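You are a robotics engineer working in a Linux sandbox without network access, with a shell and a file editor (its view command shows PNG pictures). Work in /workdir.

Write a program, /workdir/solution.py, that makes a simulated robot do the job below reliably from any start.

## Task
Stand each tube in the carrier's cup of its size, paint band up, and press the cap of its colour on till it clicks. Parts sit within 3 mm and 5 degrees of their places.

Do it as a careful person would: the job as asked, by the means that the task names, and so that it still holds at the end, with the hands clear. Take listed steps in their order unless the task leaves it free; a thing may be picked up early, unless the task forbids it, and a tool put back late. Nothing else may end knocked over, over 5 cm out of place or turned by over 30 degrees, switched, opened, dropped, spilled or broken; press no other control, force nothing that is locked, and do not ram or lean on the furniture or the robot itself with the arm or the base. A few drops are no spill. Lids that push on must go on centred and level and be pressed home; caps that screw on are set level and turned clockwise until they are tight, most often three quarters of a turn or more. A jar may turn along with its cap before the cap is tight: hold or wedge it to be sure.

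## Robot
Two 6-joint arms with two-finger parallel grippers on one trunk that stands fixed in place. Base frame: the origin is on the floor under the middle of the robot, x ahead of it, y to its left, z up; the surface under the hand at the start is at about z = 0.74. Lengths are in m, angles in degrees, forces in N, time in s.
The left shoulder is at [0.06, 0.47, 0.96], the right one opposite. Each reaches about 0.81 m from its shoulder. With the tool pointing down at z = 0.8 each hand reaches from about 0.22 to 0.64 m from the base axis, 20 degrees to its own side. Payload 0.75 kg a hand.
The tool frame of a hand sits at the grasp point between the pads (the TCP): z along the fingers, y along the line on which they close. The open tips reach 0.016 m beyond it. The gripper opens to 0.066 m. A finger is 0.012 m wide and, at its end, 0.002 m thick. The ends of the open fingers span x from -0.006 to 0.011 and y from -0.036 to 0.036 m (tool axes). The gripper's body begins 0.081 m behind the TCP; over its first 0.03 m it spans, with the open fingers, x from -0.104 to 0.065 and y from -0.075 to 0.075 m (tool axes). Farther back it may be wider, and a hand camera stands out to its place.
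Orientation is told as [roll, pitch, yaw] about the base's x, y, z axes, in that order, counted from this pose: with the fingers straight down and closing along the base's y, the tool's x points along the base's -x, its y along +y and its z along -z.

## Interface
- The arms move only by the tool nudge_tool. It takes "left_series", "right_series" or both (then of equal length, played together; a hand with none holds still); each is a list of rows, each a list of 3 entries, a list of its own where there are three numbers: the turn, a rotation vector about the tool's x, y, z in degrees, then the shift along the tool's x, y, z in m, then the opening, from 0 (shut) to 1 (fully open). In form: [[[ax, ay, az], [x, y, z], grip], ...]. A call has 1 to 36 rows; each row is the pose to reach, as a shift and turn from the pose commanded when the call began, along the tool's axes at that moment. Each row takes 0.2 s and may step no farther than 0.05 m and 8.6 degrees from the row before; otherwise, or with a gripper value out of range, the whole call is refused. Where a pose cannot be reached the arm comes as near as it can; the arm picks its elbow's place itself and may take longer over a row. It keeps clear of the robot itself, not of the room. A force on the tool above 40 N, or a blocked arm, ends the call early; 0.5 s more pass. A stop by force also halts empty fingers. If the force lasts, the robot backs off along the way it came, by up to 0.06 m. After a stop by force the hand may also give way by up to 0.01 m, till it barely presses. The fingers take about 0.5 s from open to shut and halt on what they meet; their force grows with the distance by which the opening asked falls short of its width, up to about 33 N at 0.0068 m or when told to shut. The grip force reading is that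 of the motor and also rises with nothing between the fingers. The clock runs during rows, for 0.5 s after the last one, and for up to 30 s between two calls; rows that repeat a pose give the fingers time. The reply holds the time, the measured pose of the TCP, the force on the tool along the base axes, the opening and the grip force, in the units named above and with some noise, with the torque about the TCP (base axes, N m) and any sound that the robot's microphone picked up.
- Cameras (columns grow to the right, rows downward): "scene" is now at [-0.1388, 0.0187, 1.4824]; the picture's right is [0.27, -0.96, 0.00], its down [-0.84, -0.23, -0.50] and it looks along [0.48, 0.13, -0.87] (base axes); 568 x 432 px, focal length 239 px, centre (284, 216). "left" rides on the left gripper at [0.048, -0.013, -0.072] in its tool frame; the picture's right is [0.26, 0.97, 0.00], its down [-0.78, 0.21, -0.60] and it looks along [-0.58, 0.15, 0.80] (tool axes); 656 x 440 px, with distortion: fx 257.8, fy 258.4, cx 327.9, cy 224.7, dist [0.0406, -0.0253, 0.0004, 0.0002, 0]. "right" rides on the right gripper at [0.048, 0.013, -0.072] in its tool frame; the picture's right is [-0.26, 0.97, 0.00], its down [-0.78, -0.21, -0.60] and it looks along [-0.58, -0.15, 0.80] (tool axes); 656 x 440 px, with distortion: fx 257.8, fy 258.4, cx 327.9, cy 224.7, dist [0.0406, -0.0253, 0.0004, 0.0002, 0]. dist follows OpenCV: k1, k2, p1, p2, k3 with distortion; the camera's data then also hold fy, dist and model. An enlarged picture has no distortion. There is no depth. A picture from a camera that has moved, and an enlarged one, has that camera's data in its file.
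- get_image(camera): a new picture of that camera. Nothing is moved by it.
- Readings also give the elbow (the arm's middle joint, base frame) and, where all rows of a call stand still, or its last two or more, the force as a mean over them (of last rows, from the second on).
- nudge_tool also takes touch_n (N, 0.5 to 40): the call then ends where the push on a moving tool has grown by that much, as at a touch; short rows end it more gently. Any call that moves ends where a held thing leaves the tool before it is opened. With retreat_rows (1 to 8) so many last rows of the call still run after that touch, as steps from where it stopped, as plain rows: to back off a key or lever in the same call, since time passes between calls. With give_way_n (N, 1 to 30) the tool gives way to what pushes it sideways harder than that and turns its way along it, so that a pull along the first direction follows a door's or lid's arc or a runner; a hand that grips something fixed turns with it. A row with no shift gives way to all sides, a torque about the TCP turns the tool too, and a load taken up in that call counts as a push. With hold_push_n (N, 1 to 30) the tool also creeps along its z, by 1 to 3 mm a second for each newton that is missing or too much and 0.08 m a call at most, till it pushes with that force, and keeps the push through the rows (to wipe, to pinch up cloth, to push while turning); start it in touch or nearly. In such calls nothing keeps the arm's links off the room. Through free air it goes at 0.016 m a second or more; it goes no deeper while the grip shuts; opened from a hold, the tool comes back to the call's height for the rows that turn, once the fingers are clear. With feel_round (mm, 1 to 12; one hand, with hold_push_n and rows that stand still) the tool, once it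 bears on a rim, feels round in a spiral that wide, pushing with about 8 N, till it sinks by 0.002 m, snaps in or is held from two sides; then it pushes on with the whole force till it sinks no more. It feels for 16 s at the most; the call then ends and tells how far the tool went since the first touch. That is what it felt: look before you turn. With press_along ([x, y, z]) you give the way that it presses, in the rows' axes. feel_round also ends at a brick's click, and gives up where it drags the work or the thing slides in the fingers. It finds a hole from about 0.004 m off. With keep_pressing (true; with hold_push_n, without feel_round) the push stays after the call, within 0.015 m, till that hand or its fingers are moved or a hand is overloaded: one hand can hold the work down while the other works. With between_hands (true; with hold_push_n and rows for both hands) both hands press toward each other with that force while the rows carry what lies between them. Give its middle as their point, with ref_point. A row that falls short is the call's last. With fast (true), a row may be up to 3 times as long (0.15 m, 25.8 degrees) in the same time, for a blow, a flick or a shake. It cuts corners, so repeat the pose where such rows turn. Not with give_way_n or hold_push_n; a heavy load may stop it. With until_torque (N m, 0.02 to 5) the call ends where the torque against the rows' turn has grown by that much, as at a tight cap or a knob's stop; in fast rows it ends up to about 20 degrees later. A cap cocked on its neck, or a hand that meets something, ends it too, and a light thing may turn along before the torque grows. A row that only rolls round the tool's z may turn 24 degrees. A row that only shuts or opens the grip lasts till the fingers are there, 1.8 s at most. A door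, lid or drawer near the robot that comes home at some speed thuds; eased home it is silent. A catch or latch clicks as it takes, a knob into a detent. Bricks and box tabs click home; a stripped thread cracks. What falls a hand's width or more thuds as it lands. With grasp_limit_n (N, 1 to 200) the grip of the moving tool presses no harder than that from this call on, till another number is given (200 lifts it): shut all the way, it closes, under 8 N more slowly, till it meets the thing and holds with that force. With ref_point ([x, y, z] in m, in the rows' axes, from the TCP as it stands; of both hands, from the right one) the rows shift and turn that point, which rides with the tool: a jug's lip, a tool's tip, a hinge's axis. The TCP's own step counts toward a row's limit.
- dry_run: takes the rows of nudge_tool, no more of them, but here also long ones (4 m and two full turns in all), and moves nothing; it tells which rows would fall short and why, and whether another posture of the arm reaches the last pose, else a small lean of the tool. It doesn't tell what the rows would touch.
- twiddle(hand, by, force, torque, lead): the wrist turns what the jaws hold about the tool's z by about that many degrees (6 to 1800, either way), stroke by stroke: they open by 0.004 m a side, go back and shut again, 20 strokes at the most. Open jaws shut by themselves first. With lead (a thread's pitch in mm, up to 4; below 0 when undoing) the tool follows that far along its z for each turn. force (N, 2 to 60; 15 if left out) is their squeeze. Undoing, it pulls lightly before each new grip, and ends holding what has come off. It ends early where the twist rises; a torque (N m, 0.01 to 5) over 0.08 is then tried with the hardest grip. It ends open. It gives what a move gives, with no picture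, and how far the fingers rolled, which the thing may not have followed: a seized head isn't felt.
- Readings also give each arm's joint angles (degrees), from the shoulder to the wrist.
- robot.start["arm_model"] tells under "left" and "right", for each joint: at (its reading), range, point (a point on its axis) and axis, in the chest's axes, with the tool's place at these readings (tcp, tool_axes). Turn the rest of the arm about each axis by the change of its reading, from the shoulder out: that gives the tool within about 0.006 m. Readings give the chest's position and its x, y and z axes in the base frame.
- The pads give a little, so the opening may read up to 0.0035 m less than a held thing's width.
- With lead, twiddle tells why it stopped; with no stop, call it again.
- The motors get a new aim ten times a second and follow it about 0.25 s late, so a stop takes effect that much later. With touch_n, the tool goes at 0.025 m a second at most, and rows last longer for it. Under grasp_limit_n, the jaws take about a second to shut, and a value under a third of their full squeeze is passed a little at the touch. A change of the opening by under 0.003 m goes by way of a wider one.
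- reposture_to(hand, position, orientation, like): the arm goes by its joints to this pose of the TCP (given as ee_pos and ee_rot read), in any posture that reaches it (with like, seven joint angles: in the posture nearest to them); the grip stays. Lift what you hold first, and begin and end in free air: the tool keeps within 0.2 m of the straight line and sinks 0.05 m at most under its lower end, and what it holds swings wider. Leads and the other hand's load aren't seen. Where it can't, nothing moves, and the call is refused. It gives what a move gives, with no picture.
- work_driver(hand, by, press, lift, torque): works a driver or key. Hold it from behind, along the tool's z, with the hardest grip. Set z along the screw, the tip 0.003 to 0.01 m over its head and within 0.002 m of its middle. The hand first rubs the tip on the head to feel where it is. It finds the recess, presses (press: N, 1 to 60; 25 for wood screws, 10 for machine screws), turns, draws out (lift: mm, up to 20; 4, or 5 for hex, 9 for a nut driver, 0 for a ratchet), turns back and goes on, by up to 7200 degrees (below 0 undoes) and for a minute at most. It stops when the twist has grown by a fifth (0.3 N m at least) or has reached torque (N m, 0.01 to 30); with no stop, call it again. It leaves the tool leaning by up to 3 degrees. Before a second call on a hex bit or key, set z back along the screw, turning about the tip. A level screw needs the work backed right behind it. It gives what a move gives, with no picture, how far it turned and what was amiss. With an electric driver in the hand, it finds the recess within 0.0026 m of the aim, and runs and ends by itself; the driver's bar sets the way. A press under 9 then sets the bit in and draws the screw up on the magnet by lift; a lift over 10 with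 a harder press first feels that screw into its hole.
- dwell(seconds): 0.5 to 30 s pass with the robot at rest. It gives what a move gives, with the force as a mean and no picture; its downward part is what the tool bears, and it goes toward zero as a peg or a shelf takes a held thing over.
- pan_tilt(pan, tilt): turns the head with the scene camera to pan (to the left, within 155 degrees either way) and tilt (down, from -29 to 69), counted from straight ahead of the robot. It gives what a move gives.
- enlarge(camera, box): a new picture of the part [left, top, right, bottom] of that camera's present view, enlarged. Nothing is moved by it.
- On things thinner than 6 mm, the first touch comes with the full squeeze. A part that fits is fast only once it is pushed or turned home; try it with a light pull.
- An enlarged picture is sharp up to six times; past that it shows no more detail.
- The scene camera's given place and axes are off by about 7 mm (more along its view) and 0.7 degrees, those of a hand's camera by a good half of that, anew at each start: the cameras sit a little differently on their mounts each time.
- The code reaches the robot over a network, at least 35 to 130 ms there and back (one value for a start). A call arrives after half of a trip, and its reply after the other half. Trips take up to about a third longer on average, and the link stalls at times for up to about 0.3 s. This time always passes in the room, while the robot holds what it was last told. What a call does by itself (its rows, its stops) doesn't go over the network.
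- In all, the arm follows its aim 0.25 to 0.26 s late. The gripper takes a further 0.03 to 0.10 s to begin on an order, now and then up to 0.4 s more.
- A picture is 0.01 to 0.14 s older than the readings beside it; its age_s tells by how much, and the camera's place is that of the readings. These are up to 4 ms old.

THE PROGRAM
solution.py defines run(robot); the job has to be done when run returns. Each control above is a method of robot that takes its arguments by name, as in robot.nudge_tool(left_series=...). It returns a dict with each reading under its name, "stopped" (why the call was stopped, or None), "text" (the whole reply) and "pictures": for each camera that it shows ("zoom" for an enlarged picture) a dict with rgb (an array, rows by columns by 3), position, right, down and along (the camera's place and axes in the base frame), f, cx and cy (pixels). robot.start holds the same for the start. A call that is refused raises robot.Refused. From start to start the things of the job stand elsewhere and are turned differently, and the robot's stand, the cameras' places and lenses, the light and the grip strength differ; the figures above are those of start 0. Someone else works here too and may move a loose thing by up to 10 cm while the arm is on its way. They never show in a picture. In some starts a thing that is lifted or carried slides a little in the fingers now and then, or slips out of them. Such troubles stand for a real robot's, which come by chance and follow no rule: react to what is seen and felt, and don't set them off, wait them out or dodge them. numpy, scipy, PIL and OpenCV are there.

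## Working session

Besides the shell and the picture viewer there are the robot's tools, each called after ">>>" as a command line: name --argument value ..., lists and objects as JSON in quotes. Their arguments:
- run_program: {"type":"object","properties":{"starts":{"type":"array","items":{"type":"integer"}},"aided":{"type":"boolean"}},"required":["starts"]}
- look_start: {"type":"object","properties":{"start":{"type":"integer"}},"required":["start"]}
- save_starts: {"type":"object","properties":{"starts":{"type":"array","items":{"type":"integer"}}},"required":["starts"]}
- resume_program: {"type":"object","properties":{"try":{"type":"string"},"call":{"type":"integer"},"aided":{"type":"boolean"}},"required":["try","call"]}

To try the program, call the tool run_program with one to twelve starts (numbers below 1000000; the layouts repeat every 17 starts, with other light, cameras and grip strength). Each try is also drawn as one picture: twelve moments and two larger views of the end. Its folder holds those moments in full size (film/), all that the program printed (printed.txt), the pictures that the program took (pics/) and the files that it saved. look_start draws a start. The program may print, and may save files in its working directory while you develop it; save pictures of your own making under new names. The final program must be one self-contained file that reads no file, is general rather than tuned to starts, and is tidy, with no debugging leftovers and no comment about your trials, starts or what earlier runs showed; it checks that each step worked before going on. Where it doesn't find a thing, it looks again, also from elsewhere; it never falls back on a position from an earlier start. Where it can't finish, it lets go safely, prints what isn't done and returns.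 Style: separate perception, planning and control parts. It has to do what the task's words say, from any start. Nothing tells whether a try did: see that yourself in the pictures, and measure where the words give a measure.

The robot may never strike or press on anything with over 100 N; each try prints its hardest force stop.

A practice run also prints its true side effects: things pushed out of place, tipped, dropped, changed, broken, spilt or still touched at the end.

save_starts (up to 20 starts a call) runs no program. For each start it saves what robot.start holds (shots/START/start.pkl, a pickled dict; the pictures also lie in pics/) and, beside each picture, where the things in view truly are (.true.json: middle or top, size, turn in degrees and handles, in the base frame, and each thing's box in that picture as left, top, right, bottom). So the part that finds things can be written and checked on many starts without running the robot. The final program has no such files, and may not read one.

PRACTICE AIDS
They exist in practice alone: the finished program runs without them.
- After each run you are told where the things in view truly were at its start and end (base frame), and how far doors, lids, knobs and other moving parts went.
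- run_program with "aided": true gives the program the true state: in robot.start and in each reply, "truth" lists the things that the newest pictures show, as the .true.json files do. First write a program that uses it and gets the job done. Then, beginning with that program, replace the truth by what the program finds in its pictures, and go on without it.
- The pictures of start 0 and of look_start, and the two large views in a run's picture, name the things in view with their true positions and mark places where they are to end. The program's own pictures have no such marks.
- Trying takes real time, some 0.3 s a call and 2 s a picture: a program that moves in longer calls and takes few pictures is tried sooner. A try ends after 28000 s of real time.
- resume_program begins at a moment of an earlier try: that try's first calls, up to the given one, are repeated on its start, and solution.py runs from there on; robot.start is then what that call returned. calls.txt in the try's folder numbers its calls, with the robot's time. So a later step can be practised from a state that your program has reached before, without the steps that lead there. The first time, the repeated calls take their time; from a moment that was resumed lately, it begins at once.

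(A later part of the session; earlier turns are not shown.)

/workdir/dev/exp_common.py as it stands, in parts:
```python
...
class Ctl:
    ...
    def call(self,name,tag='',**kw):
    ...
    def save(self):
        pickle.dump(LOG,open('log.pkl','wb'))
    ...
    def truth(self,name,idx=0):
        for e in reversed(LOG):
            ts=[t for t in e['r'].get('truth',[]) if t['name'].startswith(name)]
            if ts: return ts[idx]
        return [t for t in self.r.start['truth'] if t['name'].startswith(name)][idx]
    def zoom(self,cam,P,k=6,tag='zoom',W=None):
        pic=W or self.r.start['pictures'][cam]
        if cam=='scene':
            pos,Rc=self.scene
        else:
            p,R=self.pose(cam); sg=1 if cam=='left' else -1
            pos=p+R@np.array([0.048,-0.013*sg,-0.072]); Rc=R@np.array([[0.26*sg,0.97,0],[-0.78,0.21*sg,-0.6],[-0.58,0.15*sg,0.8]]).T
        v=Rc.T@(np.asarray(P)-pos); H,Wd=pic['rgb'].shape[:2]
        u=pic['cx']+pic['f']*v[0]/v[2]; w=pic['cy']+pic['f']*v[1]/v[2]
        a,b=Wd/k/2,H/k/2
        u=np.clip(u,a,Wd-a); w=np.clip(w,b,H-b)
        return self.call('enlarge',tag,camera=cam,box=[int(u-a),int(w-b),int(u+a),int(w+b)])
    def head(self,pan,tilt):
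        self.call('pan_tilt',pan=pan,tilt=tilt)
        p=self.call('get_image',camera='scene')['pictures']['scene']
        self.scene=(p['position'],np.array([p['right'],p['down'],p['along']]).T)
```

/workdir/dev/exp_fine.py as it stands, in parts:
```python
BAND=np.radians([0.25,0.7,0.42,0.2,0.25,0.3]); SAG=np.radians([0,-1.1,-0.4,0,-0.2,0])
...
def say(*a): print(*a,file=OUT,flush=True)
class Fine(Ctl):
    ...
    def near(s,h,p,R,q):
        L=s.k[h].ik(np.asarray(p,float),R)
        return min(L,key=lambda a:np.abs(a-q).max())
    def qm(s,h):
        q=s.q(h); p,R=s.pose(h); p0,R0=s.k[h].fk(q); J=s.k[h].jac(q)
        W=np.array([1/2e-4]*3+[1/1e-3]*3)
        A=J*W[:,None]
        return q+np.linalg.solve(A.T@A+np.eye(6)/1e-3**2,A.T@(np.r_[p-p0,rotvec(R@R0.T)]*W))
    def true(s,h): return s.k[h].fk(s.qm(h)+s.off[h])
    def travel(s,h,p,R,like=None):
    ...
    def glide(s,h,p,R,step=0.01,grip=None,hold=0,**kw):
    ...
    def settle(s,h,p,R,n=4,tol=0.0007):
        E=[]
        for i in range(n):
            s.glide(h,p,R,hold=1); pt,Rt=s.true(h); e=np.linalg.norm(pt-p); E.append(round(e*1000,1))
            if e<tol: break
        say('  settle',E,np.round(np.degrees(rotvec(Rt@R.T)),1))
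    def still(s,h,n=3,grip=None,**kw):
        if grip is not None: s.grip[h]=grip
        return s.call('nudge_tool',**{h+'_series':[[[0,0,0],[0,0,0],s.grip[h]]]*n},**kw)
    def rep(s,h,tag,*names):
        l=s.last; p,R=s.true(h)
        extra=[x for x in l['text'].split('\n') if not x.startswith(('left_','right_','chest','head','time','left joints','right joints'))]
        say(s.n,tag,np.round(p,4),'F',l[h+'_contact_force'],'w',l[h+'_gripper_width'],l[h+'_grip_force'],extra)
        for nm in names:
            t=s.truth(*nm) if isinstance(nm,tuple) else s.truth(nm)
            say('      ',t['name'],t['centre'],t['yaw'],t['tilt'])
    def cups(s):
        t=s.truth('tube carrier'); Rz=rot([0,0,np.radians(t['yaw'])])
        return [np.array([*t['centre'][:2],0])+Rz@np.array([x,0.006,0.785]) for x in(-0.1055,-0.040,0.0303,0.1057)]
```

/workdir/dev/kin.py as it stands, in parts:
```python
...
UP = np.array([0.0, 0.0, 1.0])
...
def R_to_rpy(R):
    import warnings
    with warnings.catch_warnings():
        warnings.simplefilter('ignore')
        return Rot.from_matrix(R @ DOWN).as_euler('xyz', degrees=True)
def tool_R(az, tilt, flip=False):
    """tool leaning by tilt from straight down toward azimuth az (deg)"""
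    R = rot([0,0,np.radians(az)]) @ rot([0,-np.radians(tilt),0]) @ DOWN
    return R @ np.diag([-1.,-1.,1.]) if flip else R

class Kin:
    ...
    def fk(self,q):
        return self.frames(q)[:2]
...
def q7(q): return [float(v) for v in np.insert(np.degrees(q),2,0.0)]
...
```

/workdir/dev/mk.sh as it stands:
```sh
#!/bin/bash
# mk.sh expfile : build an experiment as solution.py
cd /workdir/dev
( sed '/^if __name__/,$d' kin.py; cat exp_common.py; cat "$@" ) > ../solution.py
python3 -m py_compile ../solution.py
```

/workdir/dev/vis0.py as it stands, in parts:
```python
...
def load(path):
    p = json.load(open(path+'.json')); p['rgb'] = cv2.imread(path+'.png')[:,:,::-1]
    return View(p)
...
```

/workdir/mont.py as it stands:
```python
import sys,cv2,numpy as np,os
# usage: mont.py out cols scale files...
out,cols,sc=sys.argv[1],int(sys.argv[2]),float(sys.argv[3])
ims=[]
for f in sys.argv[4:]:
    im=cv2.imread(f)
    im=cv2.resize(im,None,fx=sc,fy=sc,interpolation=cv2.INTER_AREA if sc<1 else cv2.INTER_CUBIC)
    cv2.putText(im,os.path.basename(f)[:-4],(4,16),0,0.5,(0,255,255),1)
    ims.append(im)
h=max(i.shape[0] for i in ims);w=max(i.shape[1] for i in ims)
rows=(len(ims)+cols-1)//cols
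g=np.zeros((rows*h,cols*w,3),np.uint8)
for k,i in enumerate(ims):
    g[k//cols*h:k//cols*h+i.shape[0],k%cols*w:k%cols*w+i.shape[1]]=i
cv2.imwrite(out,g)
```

```bash
cd /workdir; R=$(ls -d runs/*|tail -1); cat $R/out.txt | cut -c1-260; ls $R/pics | grep png | tr '\n' ' '
```

```text
  travel [ 35. -11. 114.   0.  77.  15.] t 2.1 err [-0.2  1.6  4. ]
  travel [ 31.  21. 106.   7.  67.  24.] t 1.3 err [ 1.1 -0.9  0.5]
  settle [np.float64(1.5), np.float64(0.4)] [0.  0.1 0.1]
  settle [np.float64(1.4), np.float64(1.3), np.float64(0.9), np.float64(2.0)] [-0.1 -0.1 -0.2]
12 at tube [0.3541 0.2641 0.7682] F [0.8, -0.4, 1.1] w 0.0429 0.0 []
       red banded tube [0.34, 0.264, 0.77] -90.0 90
14 gripped [0.3528 0.2634 0.7681] F [1.5, 0.0, 0.8] w 0.0215 32.7 []
       red banded tube [0.339, 0.264, 0.77] -90.0 90
16 lifted [0.3526 0.263  0.8879] F [-0.1, -0.3, -3.4] w 0.0215 33.0 []
       red banded tube [0.339, 0.264, 0.89] -91.0 90
  travel [ 55.  20. 128.  27. -45. -18.] t 0.0 err [-46.5 163.3 -27.1]
18 above [0.3526 0.263  0.8879] F [-0.1, -0.3, -3.4] w 0.0215 33.0 []
       red banded tube [0.339, 0.264, 0.89] -91.0 90
  travel [ 43.  33.  79.  23.  52. -59.] t 2.4 err [-0.6 -0.6 -2.3]
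  settle [np.float64(13.5), np.float64(6.9), np.float64(1.7), np.float64(2.2)] [ 0.2 -0.3 -0.8]
23 hover [0, 0, 0] cup [0.3991 0.0996 0.785 ] [0.3975 0.0983 0.8764] F [1.1, -0.3, 0.7] w 0.0215 32.7 []
       red banded tube [0.395, 0.1, 0.864] -125.0 1
26 down [0.4008 0.0988 0.8261] F [-2.5, 3.0, 2.6] w 0.0215 32.6 []
       red banded tube [0.398, 0.1, 0.813] -124.0 1
  settle [np.float64(3.5), np.float64(3.0), np.float64(2.2), np.float64(0.2)] [-0.1 -0.  -0.4]
31 hover [0.002, 0, 0] cup [0.3991 0.0996 0.785 ] [0.401  0.0995 0.8771] F [-2.2, 1.7, 1.6] w 0.0215 32.7 []
       red banded tube [0.399, 0.101, 0.865] -125.0 1
34 down [0.4024 0.0974 0.826 ] F [-5.5, 7.2, 5.6] w 0.0215 33.0 []
       red banded tube [0.399, 0.099, 0.813] -124.0 1
  settle [np.float64(4.2), np.float64(2.1), np.float64(1.3), np.float64(1.4)] [-0.1  0.6  0.3]
39 hover [0, 0.002, 0] cup [0.3991 0.0996 0.785 ] [0.3998 0.1026 0.8777] F [0.2, 0.9, -4.5] w 0.0215 33.3 []
       red banded tube [0.397, 0.105, 0.865] -124.0 3
42 down [0.4007 0.0994 0.8275] F [-1.7, 1.1, 3.7] w 0.0215 32.7 []
       red banded tube [0.398, 0.101, 0.815] -124.0 2
  settle [np.float64(6.8), np.float64(2.3), np.float64(1.2), np.float64(2.2)] [-0.3 -0.2  0.4]
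47 hover [-0.002, 0, 0] cup [0.3991 0.0996 0.785 ] [0.3985 0.1003 0.8785] F [1.4, -2.2, -4.1] w 0.0215 33.2 []
       red banded tube [0.396, 0.102, 0.866] -124.0 4
50 down [0.3998 0.1    0.8269] F [1.1, 2.7, 2.3] w 0.0211 33.0 []
       red banded tube [0.396, 0.102, 0.814] -123.0 2
  settle [np.float64(8.1), np.float64(1.5), np.float64(1.5), np.float64(1.9)] [-0.2  0.5 -0.3]
55 hover [0, -0.002, 0] cup [0.3991 0.0996 0.785 ] [0.3983 0.0959 0.8772] F [-0.4, -0.7, -5.3] w 0.0211 32.9 []
       red banded tube [0.395, 0.098, 0.865] -124.0 2
58 down [0.4033 0.0939 0.8635] F [1.6, -1.1, -0.7] w 0.0211 32.9 ["stopped in row 8 (left hand): the force on the tool changed by as much as was asked; the commanded pose now lies on the row's line, as far along as the tool got"]
       red banded tube [0.4, 0.096, 0.851] -124.0 0
  settle [np.float64(6.3), np.float64(0.6)] [ 0.2 -0.3 -0. ]
61 hover [0.0035, 0, 0] cup [0.3991 0.0996 0.785 ] [0.4029 0.0994 0.8774] F [-2.9, 1.7, 0.7] w 0.0211 32.6 []
       red banded tube [0.4, 0.102, 0.865] -124.0 1
64 down [0.409  0.0963 0.8637] F [1.6, -2.2, -1.7] w 0.0211 33.3 ["stopped in row 10 (left hand): the force on the tool changed by as much as was asked; the commanded pose now lies on the row's line, as far along as the tool got"]
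       red banded tube [0.405, 0.099, 0.852] -124.0 3
  settle [np.float64(6.2), np.float64(0.4)] [ 0.3 -0.1 -0.3]
67 hover [0, 0, 0] cup [0.3991 0.0996 0.785 ] [0.3987 0.0996 0.8769] F [-0.1, 2.6, 1.1] w 0.0211 33.1 []
       red banded tube [0.395, 0.103, 0.865] -124.0 4
70 down [0.4055 0.0953 0.8609] F [1.0, -2.4, -1.4] w 0.0211 33.0 ["stopped in row 10 (left hand): the force on the tool changed by as much as was asked; the commanded pose now lies on the row's line, as far along as the tool got"]
       red banded tube [0.401, 0.098, 0.849] -125.0 8
73 released [0.4051 0.0957 0.8584] F [1.0, -1.3, -1.1] w 0.046 0.1 []
       red banded tube [0.496, 0.121, 0.753] -143.0 90
74 back [0.3665 0.1259 0.9121] F [2.5, -0.9, -2.7] w 0.046 0.0 []
       red banded tube [0.696, 0.269, 0.753] -143.0 90
       tube carrier [0.389, 0.062, 0.763] -92.0 0
  travel [ 35. -11. 114.  -1.  78.  12.] t 3.8 err [-1.2 -0.   3.2]
  travel [ 48.   4. 107.   0.  69.  28.] t 1.9 err [ 0.3 -0.1  2.7]
  travel [ 23.   6. 138.   4.  11.  -5.] t 2.0 err [1.5 0.8 1.8]
  settle [np.float64(0.7), np.float64(2.0), np.float64(2.9), np.float64(2.5)] [ 0.  -0.2 -0.1]
  settle [np.float64(22.6), np.float64(21.3), np.float64(13.7), np.float64(3.6)] [-0.6 -0.   1.1]
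86 at cap [ 0.3823 -0.3266  0.7603] F [-13.3, -7.4, 22.8] w 0.0655 0.2 []
88 gripped [ 0.3828 -0.3161  0.76  ] F [-5.9, 1.3, 9.5] w 0.03 32.4 []
       end cap [0.38, -0.313, 0.753] 132.0 6
90 lifted [ 0.3832 -0.3259  0.7704] F [2.8, 1.4, -3.4] w 0.03 33.4 ["right hand out of reach, approached as far as the arm can: row 2 (row 2: the arm can't take that pose from this posture; short by 0.005 m and 0.0 degrees)"]
       end cap [0.381, -0.324, 0.763] 131.0 7
  travel [ 53.   8. 133.   3. -76.  -2.] t 0.0 err [  33.2 -225.9 -329.6]
  travel [  30.   20.  110.   97.   65. -132.] t 3.0 err [-0.4  0.1 -2.7]
  travel [ 35. -11. 114.  -1.  78.  12.] t 3.0 err [-0.8  1.4  2.9]
  travel [60. 56. 24. -2. 75.  5.] t 0.0 err [ -16.5 -426.  -174.6]
95 above [ 0.3825 -0.3263  0.7704] F [1.7, 0.9, -3.1] w 0.03 32.9 []
       end cap [0.381, -0.324, 0.763] 131.0 7
       red banded tube [0.733, 0.297, 0.753] 37.0 90
000_left.png 000_right.png 000_scene.png 002_scene.png 006_left.png 015_left.png 019_left.png 021_left.png 022_scene.png 029_zoom.png 030_zoom.png 033_zoom.png 039_zoom.png 040_zoom.png 042_zoom.png 048_zoom.png 049_zoom.png 052_zoom.png 058_zoom.png 059_zoom.png 061_zoom.png 067_zoom.png 068_zoom.png 071_zoom.png 074_zoom.png 075_zoom.png 078_zoom.png 081_zoom.png 082_zoom.png 085_zoom.png 086_left.png 098_right.png 104_right.png 108_right.png 111_left.png 112_zoom.png 116_scene.png 
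```

```bash
cd /workdir; R=$(ls -d runs/*|tail -1); python3 mont.py v/a.png 4 0.7 $R/pics/{006_left,015_left,019_left,021_left,029_zoom,030_zoom,033_zoom,068_zoom,071_zoom,085_zoom,086_left,098_right,104_right,108_right,116_scene}.png
```

```text
(no output)
```

View /workdir/v/a.png

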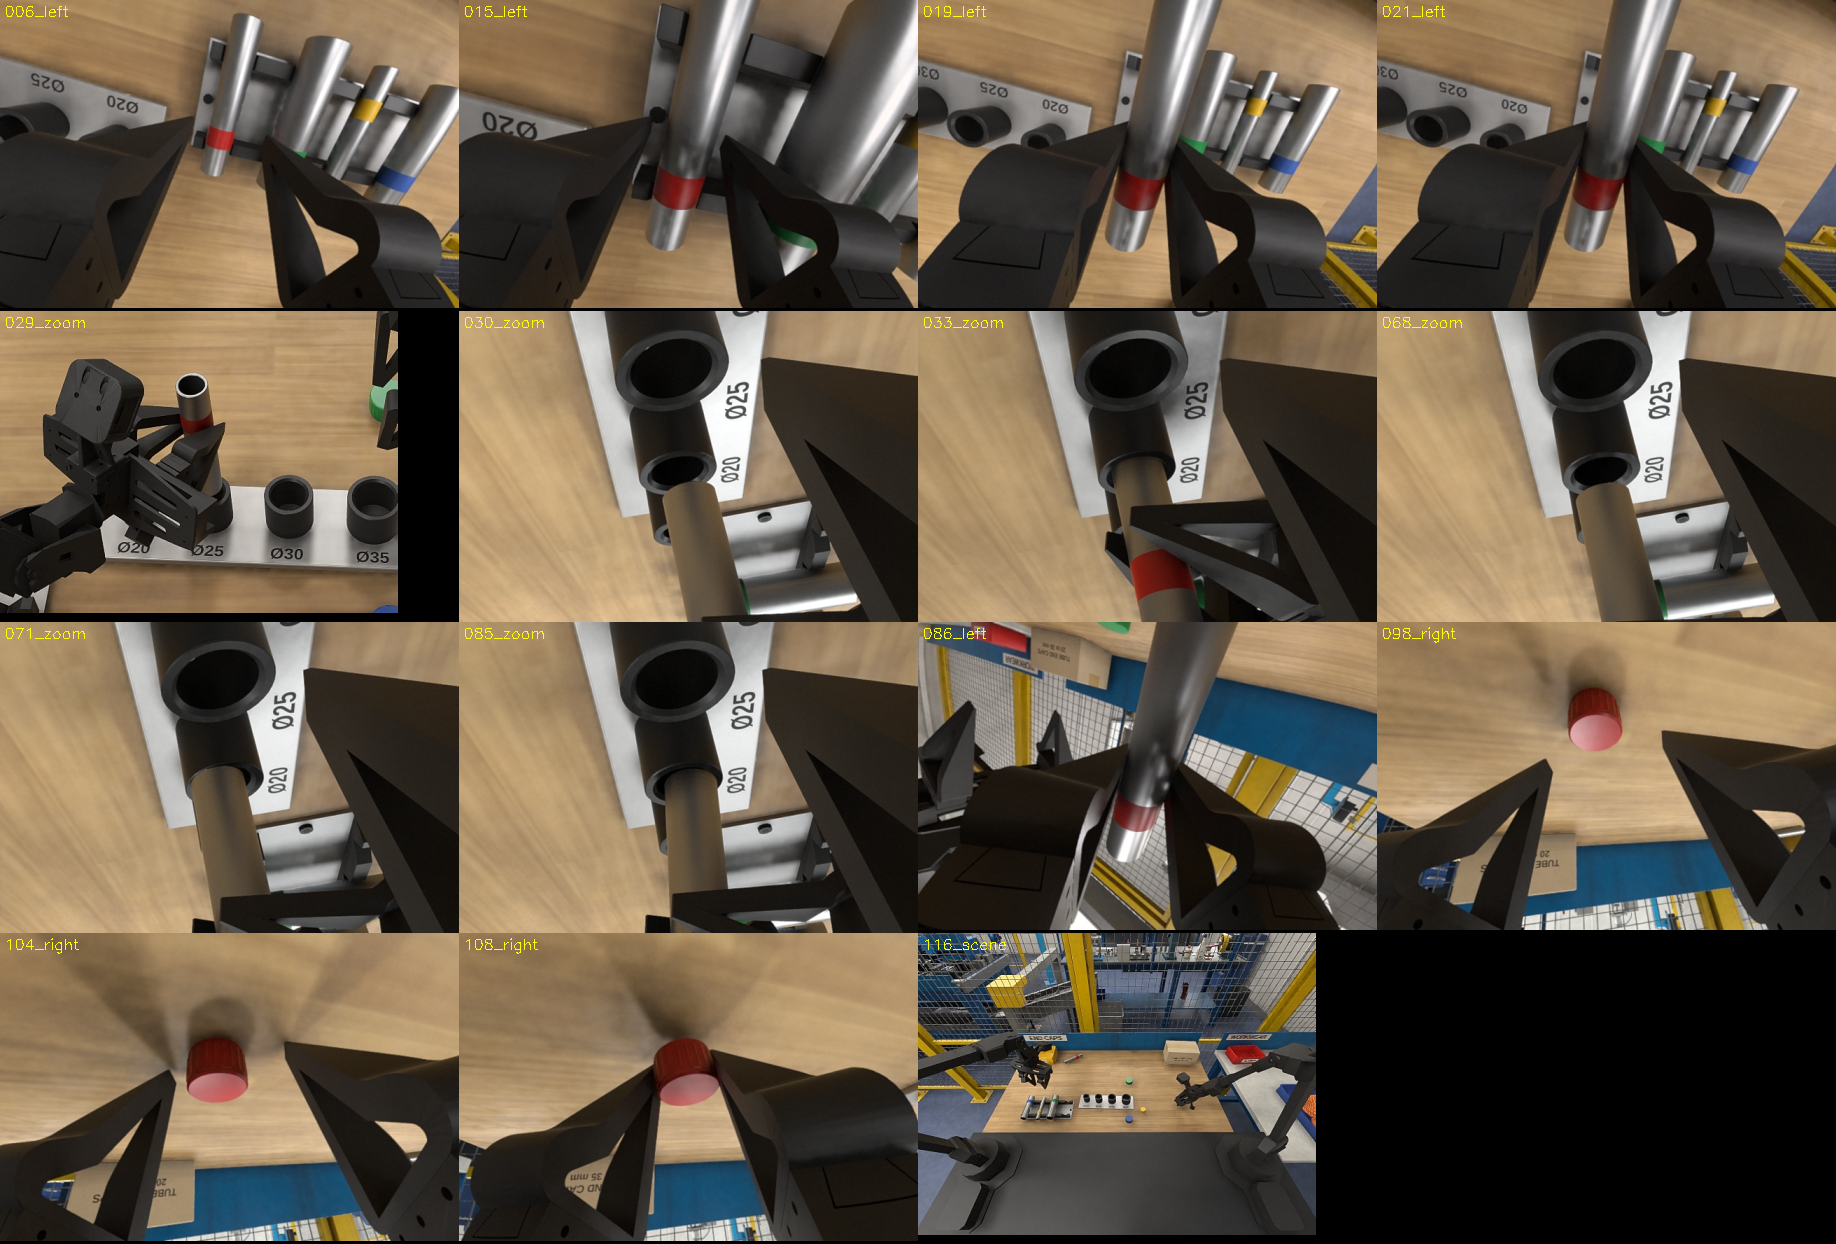

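```bash
cd /workdir; R=$(ls -d runs/*|tail -1); python3 - <<E
import pickle,numpy as np
L=pickle.load(open('$R/log.pkl','rb'))
for e in L:
    if e['n']>=77 and e['name'] in('nudge_tool','reposture_to') and ('right_series' in e['kw'] or e['kw'].get('hand')=='right'):
        r=e['r']; print(e['n'],r['time'],r['right_ee_pos'],r['right_joint angles'],r['right_contact_force'], np.round(e['kw']['right_series'][-1][1],4) if 'right_series' in e['kw'] else '', [x for x in r['text'].split('\n') if not x.startswith(('left_','right_','chest','head','time','left joints','right joints'))])
E
```

```text
77 92.4 [0.3844, -0.3271, 0.8288] [23.3, 6.3, 0.0, 137.6, 3.9, 10.9, -5.4] [0.6, 1.6, 2.0]  []
78 94.2 [0.383, -0.3283, 0.7864] [23.5, 14.6, 0.0, 138.8, 13.9, 1.4, -15.3] [1.2, -0.2, 2.6] [ 0.0198 -0.0005  0.0369] []
79 95.3 [0.3818, -0.3285, 0.7886] [23.3, 14.0, 0.0, 138.8, 18.1, 2.5, -19.7] [-1.7, 1.2, -2.7] [-0.0133  0.0004 -0.0069] []
80 96.3 [0.3833, -0.3295, 0.7846] [23.2, 15.0, 0.0, 138.7, 20.6, 1.5, -22.2] [-1.9, -0.8, 1.4] [ 0.0056 -0.0006  0.008 ] []
81 97.4 [0.3839, -0.3289, 0.7891] [23.1, 14.1, 0.0, 138.6, 18.6, 2.2, -20.3] [-0.3, 0.8, -2.1] [-0.0072  0.0043 -0.0084] []
83 98.6 [0.3827, -0.3298, 0.7795] [23.3, 15.9, 0.0, 138.6, 23.1, 1.0, -24.4] [0.5, -0.8, 1.7] [0.0209 0.0017 0.0347] ["right hand out of reach, approached as far as the arm can: row 2 (row 2: the arm can't take that pose from this posture; short by 0.007 m and 1.0 degrees)"]
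84 99.4 [0.3823, -0.3292, 0.7782] [23.4, 16.2, 0.0, 138.6, 23.4, 0.7, -24.6] [-0.2, -1.2, 2.1] [0.0088 0.0025 0.021 ] ["right hand out of reach, approached as far as the arm can: row 1 (row 1: the arm can't take that pose from this posture; short by 0.006 m and 1.0 degrees)"]
85 100.5 [0.3805, -0.3303, 0.7703] [23.6, 17.7, 0.0, 138.6, 23.7, -0.3, -24.3] [-1.4, -2.0, 2.0] [ 0.0083 -0.0013  0.0198] ["right hand out of reach, approached as far as the arm can: row 2 (row 2: the arm can't take that pose from this posture; short by 0.009 m and 1.0 degrees)"]
86 101.7 [0.3821, -0.3266, 0.7604] [23.7, 20.2, 0.0, 138.4, -7.9, -3.4, 5.4] [-13.3, -7.4, 22.8] [0.0028 0.0022 0.0135] []
88 104.1 [0.3827, -0.3161, 0.7601] [24.9, 20.7, 0.0, 138.0, -14.1, -4.5, 11.6] [-5.9, 1.3, 9.5] [0 0 0] []
89 105.2 [0.383, -0.3259, 0.7705] [23.7, 18.1, 0.0, 138.4, -22.6, -1.6, 20.3] [2.8, 1.4, -3.4] [-0.0777 -0.0005 -0.1619] ["right hand out of reach, approached as far as the arm can: row 2 (row 2: the arm can't take that pose from this posture; short by 0.005 m and 0.0 degrees)"]
```

```bash
cd /workdir; R=$(ls -d runs/*|tail -1); python3 - <<E
import pickle,numpy as np
L=pickle.load(open('$R/log.pkl','rb'))
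for e in L:
    if 16<=e['n']<=36 and e['name'] in('nudge_tool','reposture_to') and ('left_series' in e['kw'] or e['kw'].get('hand')=='left'):
        r=e['r']; print(e['n'],r['time'],r['left_ee_pos'],r['left_joint angles'],r['left_contact_force'], np.round(e['kw']['left_series'][-1][1],4) if 'left_series' in e['kw'] else '', [x for x in r['text'].split('\n') if not x.startswith(('left_','right_','chest','head','time','left joints','right joints'))])
E
cd dev; cat > e5.py <<'E'
def run(robot):
    c=Fine(robot); h='left'
    c.head(0,50)
    def jgo(h,q,n):
        q0=c.qm(h)
        for i in range(1,n+1):
            qc=q0+(q-q0)*i/n+SAG; pc,Rc=c.k[h].fk(qc); t0=c.last['time']
            r=c.call('reposture_to',hand=h,position=pc.tolist(),orientation=R_to_rpy(Rc).tolist(),like=q7(qc))
            say('   jgo',np.round(np.degrees(qc)),np.round(pc,3),'REFUSED' if r is None else (round(c.last['time']-t0,1),c.last[h+'_joint angles']))
    def sol(h,p,R): return c.near(h,p,R,c.qm(h)*[1,1,1,0,0,0])
    c.travel('right',[0.3,-0.3,1.0],tool_R(20,0))
    cup=c.cups()[1]
    T=np.array(c.truth('red')['centre']); g=0.015
    th=75; Rg=tool_R(0,-(90-th)); pg=T+[g,0,0]
    Rp=tool_R(-35,th); L=0.065+g
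    qa=sol(h,pg+[0,0,0.12],Rg); qb=sol(h,cup+[0,0,L+0.05],Rp)
    say('empty'); jgo(h,qa,1); jgo(h,qb,1); jgo(h,qa,1)
    say('min z',min(c.k[h].fk(qa+(qb-qa)*s)[0][2] for s in np.linspace(0,1,20)))
    c.still(h,grip=0.65)
    c.settle(h,pg+[0,0,0.04],Rg,2); c.settle(h,pg,Rg,1)
    c.still(h,5,grip=0); c.rep(h,'gripped','red')
    p,R=c.true(h)
    c.glide(h,p+[0,0,0.12],R)
    say('held'); jgo(h,qb,1); jgo(h,qa,1); jgo(h,qb,5); jgo(h,qa,3)
    qc=sol(h,cup+[0,0,L+0.17],Rp); qd=sol(h,pg+[0,0,0.25],Rg)
    jgo(h,qd,1); jgo(h,qc,1); jgo(h,qb,1)
    c.call('get_image',camera='scene'); c.rep(h,'above','red')
    c.settle(h,cup+[0.002,0,L+0.012],Rp); c.call('get_image',camera='scene'); c.rep(h,'hover','red')
    c.glide(h,cup+[0.002,0,L-0.042],Rp,step=0.004,touch_n=10);c.call('get_image',camera='scene');  c.rep(h,'down','red')
    c.still(h,3,grip=0.7); c.rep(h,'released','red')
    p,R=c.true(h)
    c.glide(h,p-R[:,2]*0.05+[0,0,0.04],R); c.rep(h,'back','red','tube carrier')
    jgo(h,sol(h,[0.3,0.3,1.0],tool_R(-20,0)),3)
    h='right'
    c.travel(h,[0.3,-0.2,0.95],tool_R(20,0))
    K=np.array(c.truth('end cap',1)['centre']); K[2]=0.762
    Rg=tool_R(25,0)
    c.travel(h,K+[0,0,0.07],Rg); c.settle(h,K+[0,0,0.03],Rg,2); c.call('get_image',camera=h); c.settle(h,K,Rg,1); c.rep(h,'at cap')
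    c.call('get_image',camera=h)
    c.still(h,5,grip=0); c.rep(h,'gripped',('end cap',1))
    p,R=c.true(h)
    c.glide(h,p+[0,0,0.17],R); c.call('get_image',camera=h); c.rep(h,'lifted',('end cap',1))
    jgo(h,sol(h,[0.4,-0.1,1.05],tool_R(50,100)),1)
    jgo(h,sol(h,[0.4,-0.1,1.05],tool_R(50,100)),3)
    c.travel('left',[0.42,0.08,1.0],tool_R(-95,80)); c.call('get_image',camera='left'); c.zoom('left',[0.4,-0.1,1.05],4)
    c.travel('left',[0.3,0.3,1.0],tool_R(-20,0))
    jgo(h,sol(h,cup+[0,0,0.16],tool_R(55,25)),1)
    c.save()
E
./mk.sh exp_fine.py e5.py
```

```text
20 26.9 [0.4062, 0.0997, 0.8868] [54.5, 26.0, 0.0, 127.1, -154.3, 50.8, 164.2] [-0.8, 2.9, 0.8] [-0.0594 -0.1671 -0.0103] []
21 28.2 [0.4004, 0.0936, 0.8807] [55.1, 27.4, 0.0, 127.1, -156.2, 52.2, 166.5] [0.6, -1.1, -0.2] [ 0.0114 -0.0068 -0.0032] []
22 29.2 [0.3989, 0.099, 0.8773] [55.1, 27.2, 0.0, 127.9, -155.4, 52.3, 166.6] [2.1, -2.9, -5.1] [-0.0065  0.0031 -0.0047] []
23 30.2 [0.3962, 0.0968, 0.8756] [55.1, 27.4, 0.0, 128.1, -156.8, 52.4, 166.4] [1.1, -0.3, 0.7] [ 0.0132 -0.0022  0.001 ] []
26 34.0 [0.3993, 0.0972, 0.8251] [55.0, 37.5, 0.0, 125.6, -158.3, 59.8, 170.2] [-2.5, 3.0, 2.6] [ 0.0449 -0.0027  0.0176] []
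28 36.2 [0.3995, 0.1015, 0.8751] [54.7, 27.1, 0.0, 128.2, -156.0, 51.9, 166.6] [1.8, -2.6, -5.8] [-0.0549  0.01   -0.0157] []
29 37.2 [0.4021, 0.0985, 0.8742] [54.7, 27.8, 0.0, 127.3, -155.7, 51.8, 165.8] [-1.3, 2.7, -0.1] [ 0.005  -0.008   0.0054] []
30 38.3 [0.3987, 0.0979, 0.878] [54.9, 27.0, 0.0, 127.9, -156.2, 51.9, 166.3] [2.2, -3.2, -4.7] [-0.0086 -0.0011 -0.0066] []
31 39.3 [0.3998, 0.0981, 0.8762] [54.6, 27.3, 0.0, 127.8, -157.0, 51.9, 166.7] [-2.2, 1.7, 1.6] [0.0084 0.0039 0.0065] []
34 43.1 [0.4008, 0.0959, 0.8252] [55.1, 37.9, 0.0, 125.0, -157.6, 60.0, 169.7] [-5.5, 7.2, 5.6] [ 0.0519 -0.0071  0.0126] []
36 45.3 [0.3966, 0.0997, 0.8722] [55.1, 27.3, 0.0, 128.2, -155.9, 51.6, 166.4] [1.4, -2.1, -5.0] [-0.0538  0.0108 -0.0201] []
```

>>> run_program --starts '[0]' --aided true

```text
start 0: the program ran to its end; ended at 84 s after 57 calls; force stops 0; side effects: ship cap red is still touched; picture: runs/006_start0/film.png
truly, at the start (base frame, m): tube carrier middle [0.391, 0.06, 0.763], turned -93.0 degrees; yellow banded tube middle [0.34, 0.392, 0.766], turned -90.0 degrees; red banded tube middle [0.34, 0.264, 0.77], turned -90.0 degrees; blue banded tube middle [0.34, 0.456, 0.773], turned -90.0 degrees; green banded tube middle [0.34, 0.328, 0.777], turned -90.0 degrees; end cap middle [0.335, -0.129, 0.75], turned 92.0 degrees; end cap middle [0.383, -0.328, 0.75], turned 136.0 degrees; end cap middle [0.283, -0.054, 0.75], turned -11.0 degrees; end cap middle [0.533, -0.067, 0.75], turned 142.0 degrees
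truly, at the end (base frame, m): tube carrier middle [0.391, 0.06, 0.763], turned -93.0 degrees; yellow banded tube middle [0.34, 0.392, 0.766], turned -90.0 degrees; red banded tube middle [0.399, 0.1, 0.813], turned -123.0 degrees; blue banded tube middle [0.34, 0.456, 0.773], turned -90.0 degrees; green banded tube middle [0.34, 0.328, 0.777], turned -90.0 degrees; end cap middle [0.335, -0.129, 0.75], turned 92.0 degrees; end cap middle [0.402, -0.086, 1.054], turned 139.0 degrees; end cap middle [0.283, -0.054, 0.75], turned -11.0 degrees; end cap middle [0.533, -0.067, 0.75], turned 142.0 degrees
REFUSED reposture_to  it found no way there; nothing moved
REFUSED reposture_to  it found no way there; nothing moved
REFUSED reposture_to  it found no way there; nothing moved
   STOP 29  stopped in row 14 (left hand): the force on the tool changed by as much as was asked; the commanded pose now lies on the row's line, as far along as the tool got
REFUSED reposture_to  it found no way there; nothing moved
REFUSED reposture_to  it found no way there; nothing moved
```

```bash
cd /workdir; R=$(ls -d runs/*|tail -1); cat $R/out.txt | cut -c1-200; ls $R/pics | grep png | tr '\n' ' '
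```

```text
  travel [ 35. -11. 114.   0.  77.  15.] t 2.1 err [-0.2  1.6  4. ]
empty
   jgo [ 31.  15. 103.   8.  73.  28.] [0.359 0.262 0.898] (1.2, [30.9, 15.7, 0.0, 102.6, 7.7, 73.6, 27.8])
   jgo [ 55.  19. 128.  28. -46. -15.] [0.401 0.097 0.928] (3.2, [54.8, 19.2, 0.0, 127.8, 27.6, -45.6, -14.5])
   jgo [ 31.  15. 103.   8.  73.  28.] [0.359 0.262 0.898] (3.1, [31.1, 16.9, 0.0, 103.5, 8.0, 73.2, 27.1])
min z 0.8493096820312924
  settle [np.float64(3.2), np.float64(1.2)] [-0.1 -0.5 -0.2]
  settle [np.float64(0.8)] [-0.2 -0.5 -0. ]
11 gripped [0.3549 0.2634 0.7696] F [0.6, -1.2, 2.6] w 0.0218 32.8 []
       red banded tube [0.34, 0.264, 0.77] -90.0 90
held
   jgo [ 55.  19. 128.  28. -46. -15.] [0.401 0.097 0.928] REFUSED
   jgo [ 31.  15. 103.   8.  73.  28.] [0.359 0.262 0.898] (1.0, [30.7, 17.0, 0.0, 102.7, 7.8, 73.5, 27.2])
   jgo [ 36.  16. 107.  12.  49.  19.] [0.381 0.203 0.868] (1.3, [35.2, 17.1, 0.0, 107.3, 11.4, 50.0, 19.0])
   jgo [ 40.  17. 113.  16.  26.  10.] [0.397 0.152 0.859] (1.3, [40.1, 17.6, 0.0, 112.7, 16.0, 26.2, 10.3])
   jgo [ 45.  18. 118.  20.   2.   2.] [0.407 0.116 0.869] (1.3, [45.0, 18.2, 0.0, 117.7, 15.9, 2.7, 5.9])
   jgo [ 50.  18. 123.  24. -22.  -6.] [0.409 0.098 0.893] (1.3, [49.9, 18.8, 0.0, 122.8, 23.6, -21.4, -5.7])
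   jgo [ 55.  19. 128.  28. -46. -15.] [0.401 0.097 0.928] (1.3, [54.6, 19.4, 0.0, 127.9, 27.4, -44.8, -14.1])
   jgo [ 47.  17. 119.  21.  -6.  -0.] [0.41  0.109 0.879] (1.7, [47.0, 19.1, 0.0, 120.3, 20.2, -5.5, 0.4])
   jgo [ 39.  16. 111.  14.  34.  14.] [0.391 0.169 0.863] (1.6, [39.0, 18.2, 0.0, 111.9, 14.5, 34.2, 13.3])
   jgo [ 31.  15. 103.   8.  73.  28.] [0.359 0.262 0.898] (1.6, [31.0, 17.1, 0.0, 103.6, 7.9, 73.1, 27.4])
   jgo [31.  8. 87.  8. 96. 31.] [0.356 0.263 1.029] (1.3, [31.0, 9.5, 0.0, 88.3, 7.7, 95.9, 30.4])
   jgo [ 55.   1. 122.  47. -27. -39.] [0.399 0.1   1.048] REFUSED
   jgo [ 55.  19. 128.  28. -46. -15.] [0.401 0.097 0.928] REFUSED
23 above [0.3532 0.2592 1.0152] F [0.3, 0.1, -4.5] w 0.0218 32.8 []
       red banded tube [0.339, 0.261, 1.017] -87.0 90
  settle [np.float64(2.9), np.float64(2.6), np.float64(1.1), np.float64(2.2)] [-0.1  0.6  0.7]
28 hover [0.4017 0.1018 0.877 ] F [1.7, -2.2, -5.6] w 0.0218 33.3 []
       red banded tube [0.4, 0.103, 0.863] -123.0 0
30 down [0.4023 0.0982 0.8273] F [-2.0, 2.4, 2.8] w 0.0215 33.0 ["stopped in row 14 (left hand): the force on the tool changed by as much as was asked; the commanded pose now lies on the row's line, a
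       red banded tube [0.4, 0.099, 0.813] -123.0 1
31 released [0.4018 0.0976 0.8255] F [-1.1, 1.3, 0.3] w 0.0464 0.0 []
       red banded tube [0.399, 0.1, 0.813] -123.0 0
32 back [0.3658 0.1276 0.88  ] F [1.7, -1.1, -3.0] w 0.0464 0.0 []
       red banded tube [0.399, 0.1, 0.813] -123.0 0
       tube carrier [0.391, 0.06, 0.763] -93.0 0
   jgo [  50.   11.  129. -104.   65.  118.] [0.449 0.279 0.975] (1.8, [50.3, 12.5, 0.0, 129.8, -103.7, 64.2, 118.1])
   jgo [ 43.  -1. 121. -52.  71.  66.] [0.39  0.368 0.974] (1.9, [43.1, 0.8, 0.0, 122.1, -51.9, 70.7, 66.7])
   jgo [ 35. -12. 113.   0.  77.  15.] [0.301 0.299 1.008] (1.8, [35.6, -11.1, 0.0, 114.4, -0.2, 77.0, 15.5])
  travel [ 48.   4. 107.   0.  69.  28.] t 1.2 err [-0.  -0.5  0.1]
  travel [ 24.  14. 118.   0.  47.  -1.] t 1.3 err [2.  0.2 1.3]
  settle [np.float64(1.2), np.float64(1.3)] [0.  0.1 0.1]
  settle [np.float64(2.2)] [0.  0.6 0.2]
41 at cap [ 0.3826 -0.3284  0.7599] F [-1.1, 0.0, 1.4] w 0.0659 0.0 []
43 gripped [ 0.3841 -0.3282  0.7596] F [-0.2, 0.8, 0.8] w 0.0296 32.4 []
       end cap [0.383, -0.329, 0.751] 136.0 0
45 lifted [ 0.3817 -0.3298  0.9321] F [-0.2, 0.3, -2.3] w 0.0296 33.3 []
       end cap [0.381, -0.333, 0.923] 135.0 1
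   jgo [ 46.   9. 129.  -5. -60.   3.] [ 0.4   -0.1    1.063] REFUSED
   jgo [ 31.   5. 117.  -1.  24.  -0.] [ 0.451 -0.238  0.934] (2.0, [30.5, 5.2, 0.0, 116.3, -1.4, 24.7, -0.2])
   jgo [ 38.   7. 123.  -3. -18.   1.] [ 0.459 -0.15   0.985] (1.6, [37.9, 7.4, 0.0, 122.8, -3.8, -17.9, 1.9])
   jgo [ 46.   9. 129.  -5. -60.   3.] [ 0.4   -0.1    1.063] (1.7, [45.5, 9.5, 0.0, 129.2, -4.8, -59.7, 2.8])
  travel [  27.   25.  101.   94.   67. -127.] t 2.7 err [-0.1  0.2 -2.8]
  travel [ 35. -11. 114.  -1.  78.  12.] t 3.0 err [-0.1  0.5  3.7]
   jgo [60. 55. 24. -2. 74.  5.] [0.4   0.101 0.961] REFUSED
000_left.png 000_right.png 000_scene.png 002_scene.png 031_scene.png 037_scene.png 039_scene.png 051_right.png 053_right.png 057_right.png 065_left.png 066_zoom.png 
```

```bash
cd /workdir; R=$(ls -d runs/*|tail -1); python3 mont.py v/a.png 2 1 $R/pics/{053_right,057_right,065_left,066_zoom}.png
```

```text
(no output)
```

View /workdir/v/a.png

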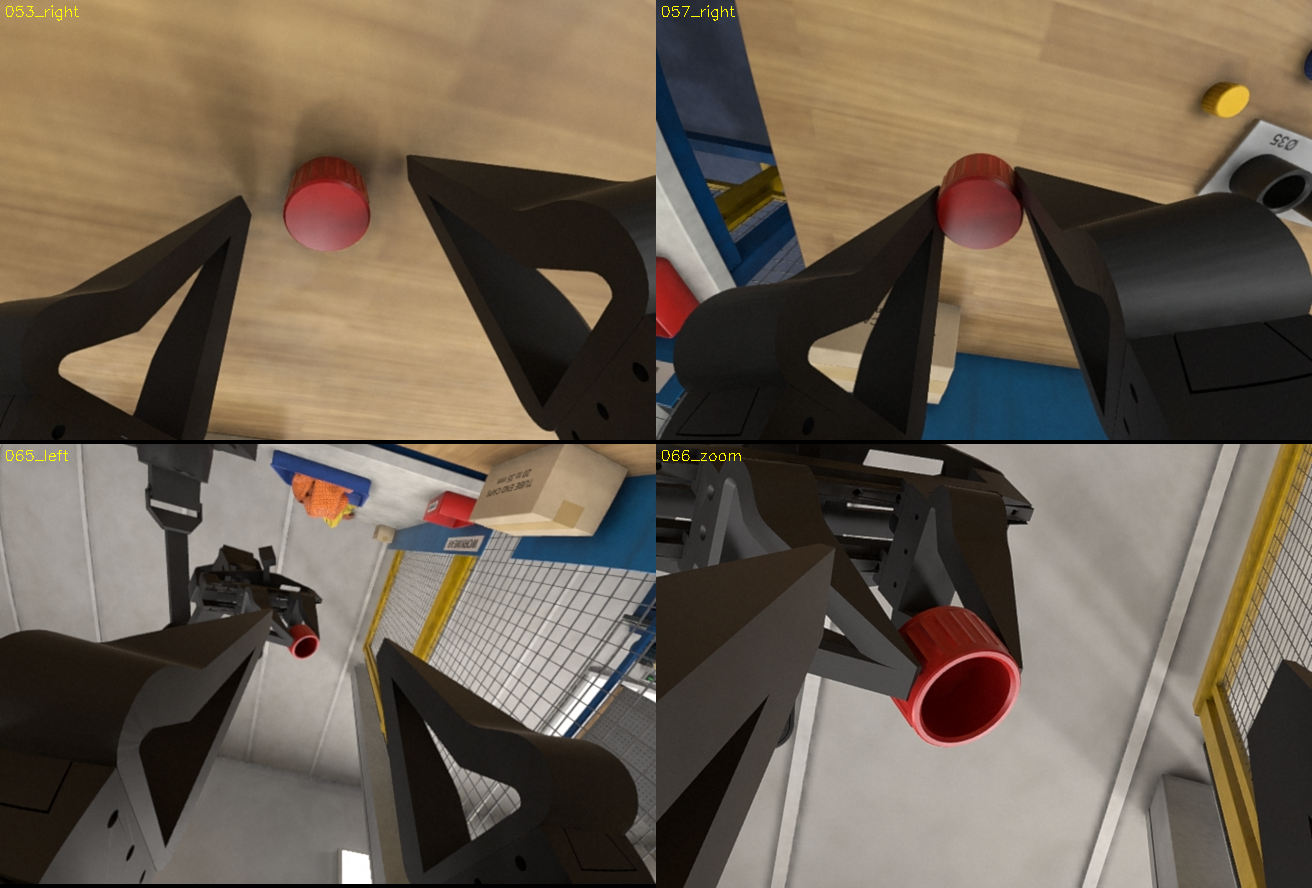

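```bash
cd /workdir; R=$(ls -d runs/*|tail -1); sed -n '50,70p' $R/calls.txt | tr '\n' ';'; cd dev; python3 - <<'E'
s=open('exp_common.py').read()
s=s.replace("pic=W or self.r.start['pictures'][cam]","pic=self.sp if cam=='scene' else dict(f=257.8,cx=327.9,cy=224.7,rgb=np.zeros((440,656)))")
s=s.replace("        self.scene=(","        self.sp=p\n        self.scene=(")
open('exp_common.py','w').write(s)
s=open('exp_fine.py').read()
s+='''    def jgo(c,h,p,R,like=None):
        q0=c.qm(h); q=c.near(h,p,R,q0*[1,1,1,0,0,0] if like is None else like)-c.off[h]
        n=int(np.ceil(np.abs(q-q0).max()/np.radians(25)))
        for i in range(1,n+1):
            qc=q0+(q-q0)*i/n+SAG+BAND*np.sign(q-q0); pc,Rc=c.k[h].fk(qc)
            r=c.call('reposture_to',hand=h,position=pc.tolist(),orientation=R_to_rpy(Rc).tolist(),like=q7(qc))
        c.play[h]=np.clip(qc-SAG-c.qm(h),-BAND,BAND)
        say('  jgo',c.last[h+'_joint angles'])
'''
open('exp_fine.py','w').write(s)
E
cat > e6.py <<'E'
def run(robot):
    c=Fine(robot); h='right'; c.grip[h]=0; c.grip['left']=0.7
    c.head(0,50)
    top=np.array([0.399,0.1,0.878])
    R=tool_R(58,0)
    c.jgo(h,top+[0,0,0.08],R)
    c.jgo('left',top+[0.0,0.13,0.0],tool_R(-80,50))
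    CAP=('end cap',1)
    def look(tag):
        c.zoom('left',top,4); c.rep(h,tag,CAP,'red')
    p=top+[0,0,0.035]
    c.settle(h,p,R); c.call('get_image',camera=h); look('hover')
    d=np.array(c.truth(*CAP)['centre'])-c.true(h)[0]; say('d',d)
    p=top-d+[0,0,0.0105]
    for off in ([0.003,0,0],[0,0.002,0],[0,0,0]):
        c.settle(h,p+off+[0,0,0.006],R); look('hover %s'%off)
        c.glide(h,p+off+[0,0,-0.02],R,step=0.002,touch_n=6); look('touch')
    for f in (8,12,16,20,25,30):
        c.still(h,8,hold_push_n=f); look('push %d'%f)
    c.still(h,3,grip=0.8); look('open')
    pp,R=c.true(h); c.glide(h,pp+[0,0,0.05],R); look('up')
    c.save()
E
./mk.sh exp_fine.py e6.py
```

```text
50 80.9 s get_image;51 81.1 s enlarge;52 83.8 s reposture_to;
```

>>> resume_program --try "006_start0" --call 52 --aided true

```text
start 0: the program crashed; ended at 85 s after 2 calls; force stops 0; side effects: ship cap red is still touched; picture: runs/007_start0/film.png
truly, at the start (base frame, m): tube carrier middle [0.391, 0.06, 0.763], turned -93.0 degrees; yellow banded tube middle [0.34, 0.392, 0.766], turned -90.0 degrees; red banded tube middle [0.34, 0.264, 0.77], turned -90.0 degrees; blue banded tube middle [0.34, 0.456, 0.773], turned -90.0 degrees; green banded tube middle [0.34, 0.328, 0.777], turned -90.0 degrees; end cap middle [0.335, -0.129, 0.75], turned 92.0 degrees; end cap middle [0.383, -0.328, 0.75], turned 136.0 degrees; end cap middle [0.283, -0.054, 0.75], turned -11.0 degrees; end cap middle [0.533, -0.067, 0.75], turned 142.0 degrees
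truly, at the end (base frame, m): tube carrier middle [0.391, 0.06, 0.763], turned -93.0 degrees; yellow banded tube middle [0.34, 0.392, 0.766], turned -90.0 degrees; red banded tube middle [0.399, 0.101, 0.813], turned -123.0 degrees; blue banded tube middle [0.34, 0.456, 0.773], turned -90.0 degrees; green banded tube middle [0.34, 0.328, 0.777], turned -90.0 degrees; end cap middle [0.335, -0.129, 0.75], turned 92.0 degrees; end cap middle [0.401, -0.087, 1.055], turned 139.0 degrees; end cap middle [0.283, -0.054, 0.75], turned -11.0 degrees; end cap middle [0.533, -0.067, 0.75], turned 142.0 degrees
Traceback (most recent call last):
  File "solution.py", line 211, in run
    c.jgo(h,top+[0,0,0.08],R)
    ~~~~~^^^^^^^^^^^^^^^^^^^^
  File "solution.py", line 199, in jgo
    q0=c.qm(h); q=c.near(h,p,R,q0*[1,1,1,0,0,0] if like is None else like)-c.off[h]
                  ~~~~~~^^^^^^^^^^^^^^^^^^^^^^^^^^^^^^^^^^^^^^^^^^^^^^^^^^
  File "solution.py", line 147, in near
    return min(L,key=lambda a:np.abs(a-q).max())
ValueError: min() iterable argument is empty
```

```bash
cd /workdir; R=$(ls -d runs/*|tail -1); cat $R/out.txt | sed 's/np.float64//g' | cut -c1-330; ls $R/pics | grep png | tr '\n' ' '
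```

```text
067_scene.png 
```

```bash
cd /workdir; sed -n '26,42p' runs/006_start0/calls.txt | tr '\n' ';'; cd dev; cat > e6.py <<'E'
def run(robot):
    c=Fine(robot); h='right'; c.grip['left']=0.7
    c.head(0,50)
    TH=40
    CAP=('end cap',1)
    K=np.array([0.383,-0.328,0.753])
    Rg=tool_R(65,TH)
    c.jgo(h,K+[0,0,0.07],Rg); c.settle(h,K+[0,0,0.03],Rg,2); c.call('get_image',camera=h); c.settle(h,K+[0,0,0.004],Rg,1); c.rep(h,'at cap')
    c.call('get_image',camera=h)
    c.still(h,5,grip=0); c.rep(h,'gripped',CAP)
    p,R=c.true(h)
    c.glide(h,p+[0,0,0.10],R); c.call('get_image',camera=h); c.rep(h,'lifted',CAP)
    top=np.array([0.399,0.1005,0.878])
    R=tool_R(58,TH)
    c.jgo(h,p+[0,0,0.22],Rg)
    c.jgo(h,top+[0,0,0.08],R)
    c.jgo('left',top+[0.02,0.13,0.0],tool_R(-100,50))
    def look(tag):
        c.zoom('left',top,4); c.rep(h,tag,CAP,'red')
    p=top+[0,0,0.035]
    c.settle(h,p,R); c.call('get_image',camera=h); look('hover')
    d=np.array(c.truth(*CAP)['centre'])-c.true(h)[0]; say('d',d)
    p=top-d+[0,0,0.0105]
    for off in ([0.003,0,0],[0,0.002,0],[0,0,0]):
        c.settle(h,p+off+[0,0,0.006],R); look('hover %s'%off); c.zoom(h,top,2)
        c.glide(h,p+off+[0,0,-0.02],R,step=0.002,touch_n=6); look('touch')
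    for f in (8,12,16,20,25,30):
        c.still(h,8,hold_push_n=f,press_along=(c.true(h)[1].T@-UP).tolist()); look('push %d'%f)
    c.still(h,3,grip=0.8); look('open')
    pp,R=c.true(h); c.glide(h,pp+[0,0,0.05],R); look('up')
    c.save()
E
./mk.sh exp_fine.py e6.py
```

```text
26 44.8 s nudge_tool;27 45.9 s nudge_tool;28 46.0 s get_image;29 50.0 s nudge_tool;30 50.2 s get_image;31 51.6 s nudge_tool;32 53.9 s nudge_tool;33 55.7 s reposture_to;34 57.6 s reposture_to;35 59.4 s reposture_to;36 60.6 s reposture_to;37 61.9 s reposture_to;38 63.8 s nudge_tool;39 64.8 s nudge_tool;40 64.9 s get_image;41 66.4 s nudge_tool;42 66.5 s get_image;
```

>>> resume_program --try "006_start0" --call 33 --aided true

```text
start 0: the program ran to its end; ended at 138 s after 76 calls; force stops 1, the hardest at 40 N; side effects: none; picture: runs/008_start0/film.png
truly, at the start (base frame, m): tube carrier middle [0.391, 0.06, 0.763], turned -93.0 degrees; yellow banded tube middle [0.34, 0.392, 0.766], turned -90.0 degrees; red banded tube middle [0.34, 0.264, 0.77], turned -90.0 degrees; blue banded tube middle [0.34, 0.456, 0.773], turned -90.0 degrees; green banded tube middle [0.34, 0.328, 0.777], turned -90.0 degrees; end cap middle [0.335, -0.129, 0.75], turned 92.0 degrees; end cap middle [0.383, -0.328, 0.75], turned 136.0 degrees; end cap middle [0.283, -0.054, 0.75], turned -11.0 degrees; end cap middle [0.533, -0.067, 0.75], turned 142.0 degrees
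truly, at the end (base frame, m): tube carrier middle [0.391, 0.061, 0.763], turned -93.0 degrees; yellow banded tube middle [0.34, 0.392, 0.766], turned -90.0 degrees; red banded tube middle [0.399, 0.1, 0.813], turned -119.0 degrees; blue banded tube middle [0.34, 0.456, 0.773], turned -90.0 degrees; green banded tube middle [0.34, 0.328, 0.777], turned -90.0 degrees; end cap middle [0.335, -0.129, 0.75], turned 92.0 degrees; end cap middle [0.399, 0.1, 0.871], turned 128.0 degrees; end cap middle [0.283, -0.054, 0.75], turned -11.0 degrees; end cap middle [0.533, -0.067, 0.75], turned 142.0 degrees; bench bin middle [0.745, 0.51, 0.77], turned -87.0 degrees
   STOP 13  stopped in row 1 (right hand): the force on the tool passed its limit at 40 N (the readings are from after the stop); the commanded pose is now the measured one
   STOP 43  stopped in row 10 (right hand): the force on the tool changed by as much as was asked; the commanded pose now lies on the row's line, as far along as the tool got
   STOP 51  stopped in row 12 (right hand): the force on the tool changed by as much as was asked; the commanded pose now lies on the row's line, as far along as the tool got
```

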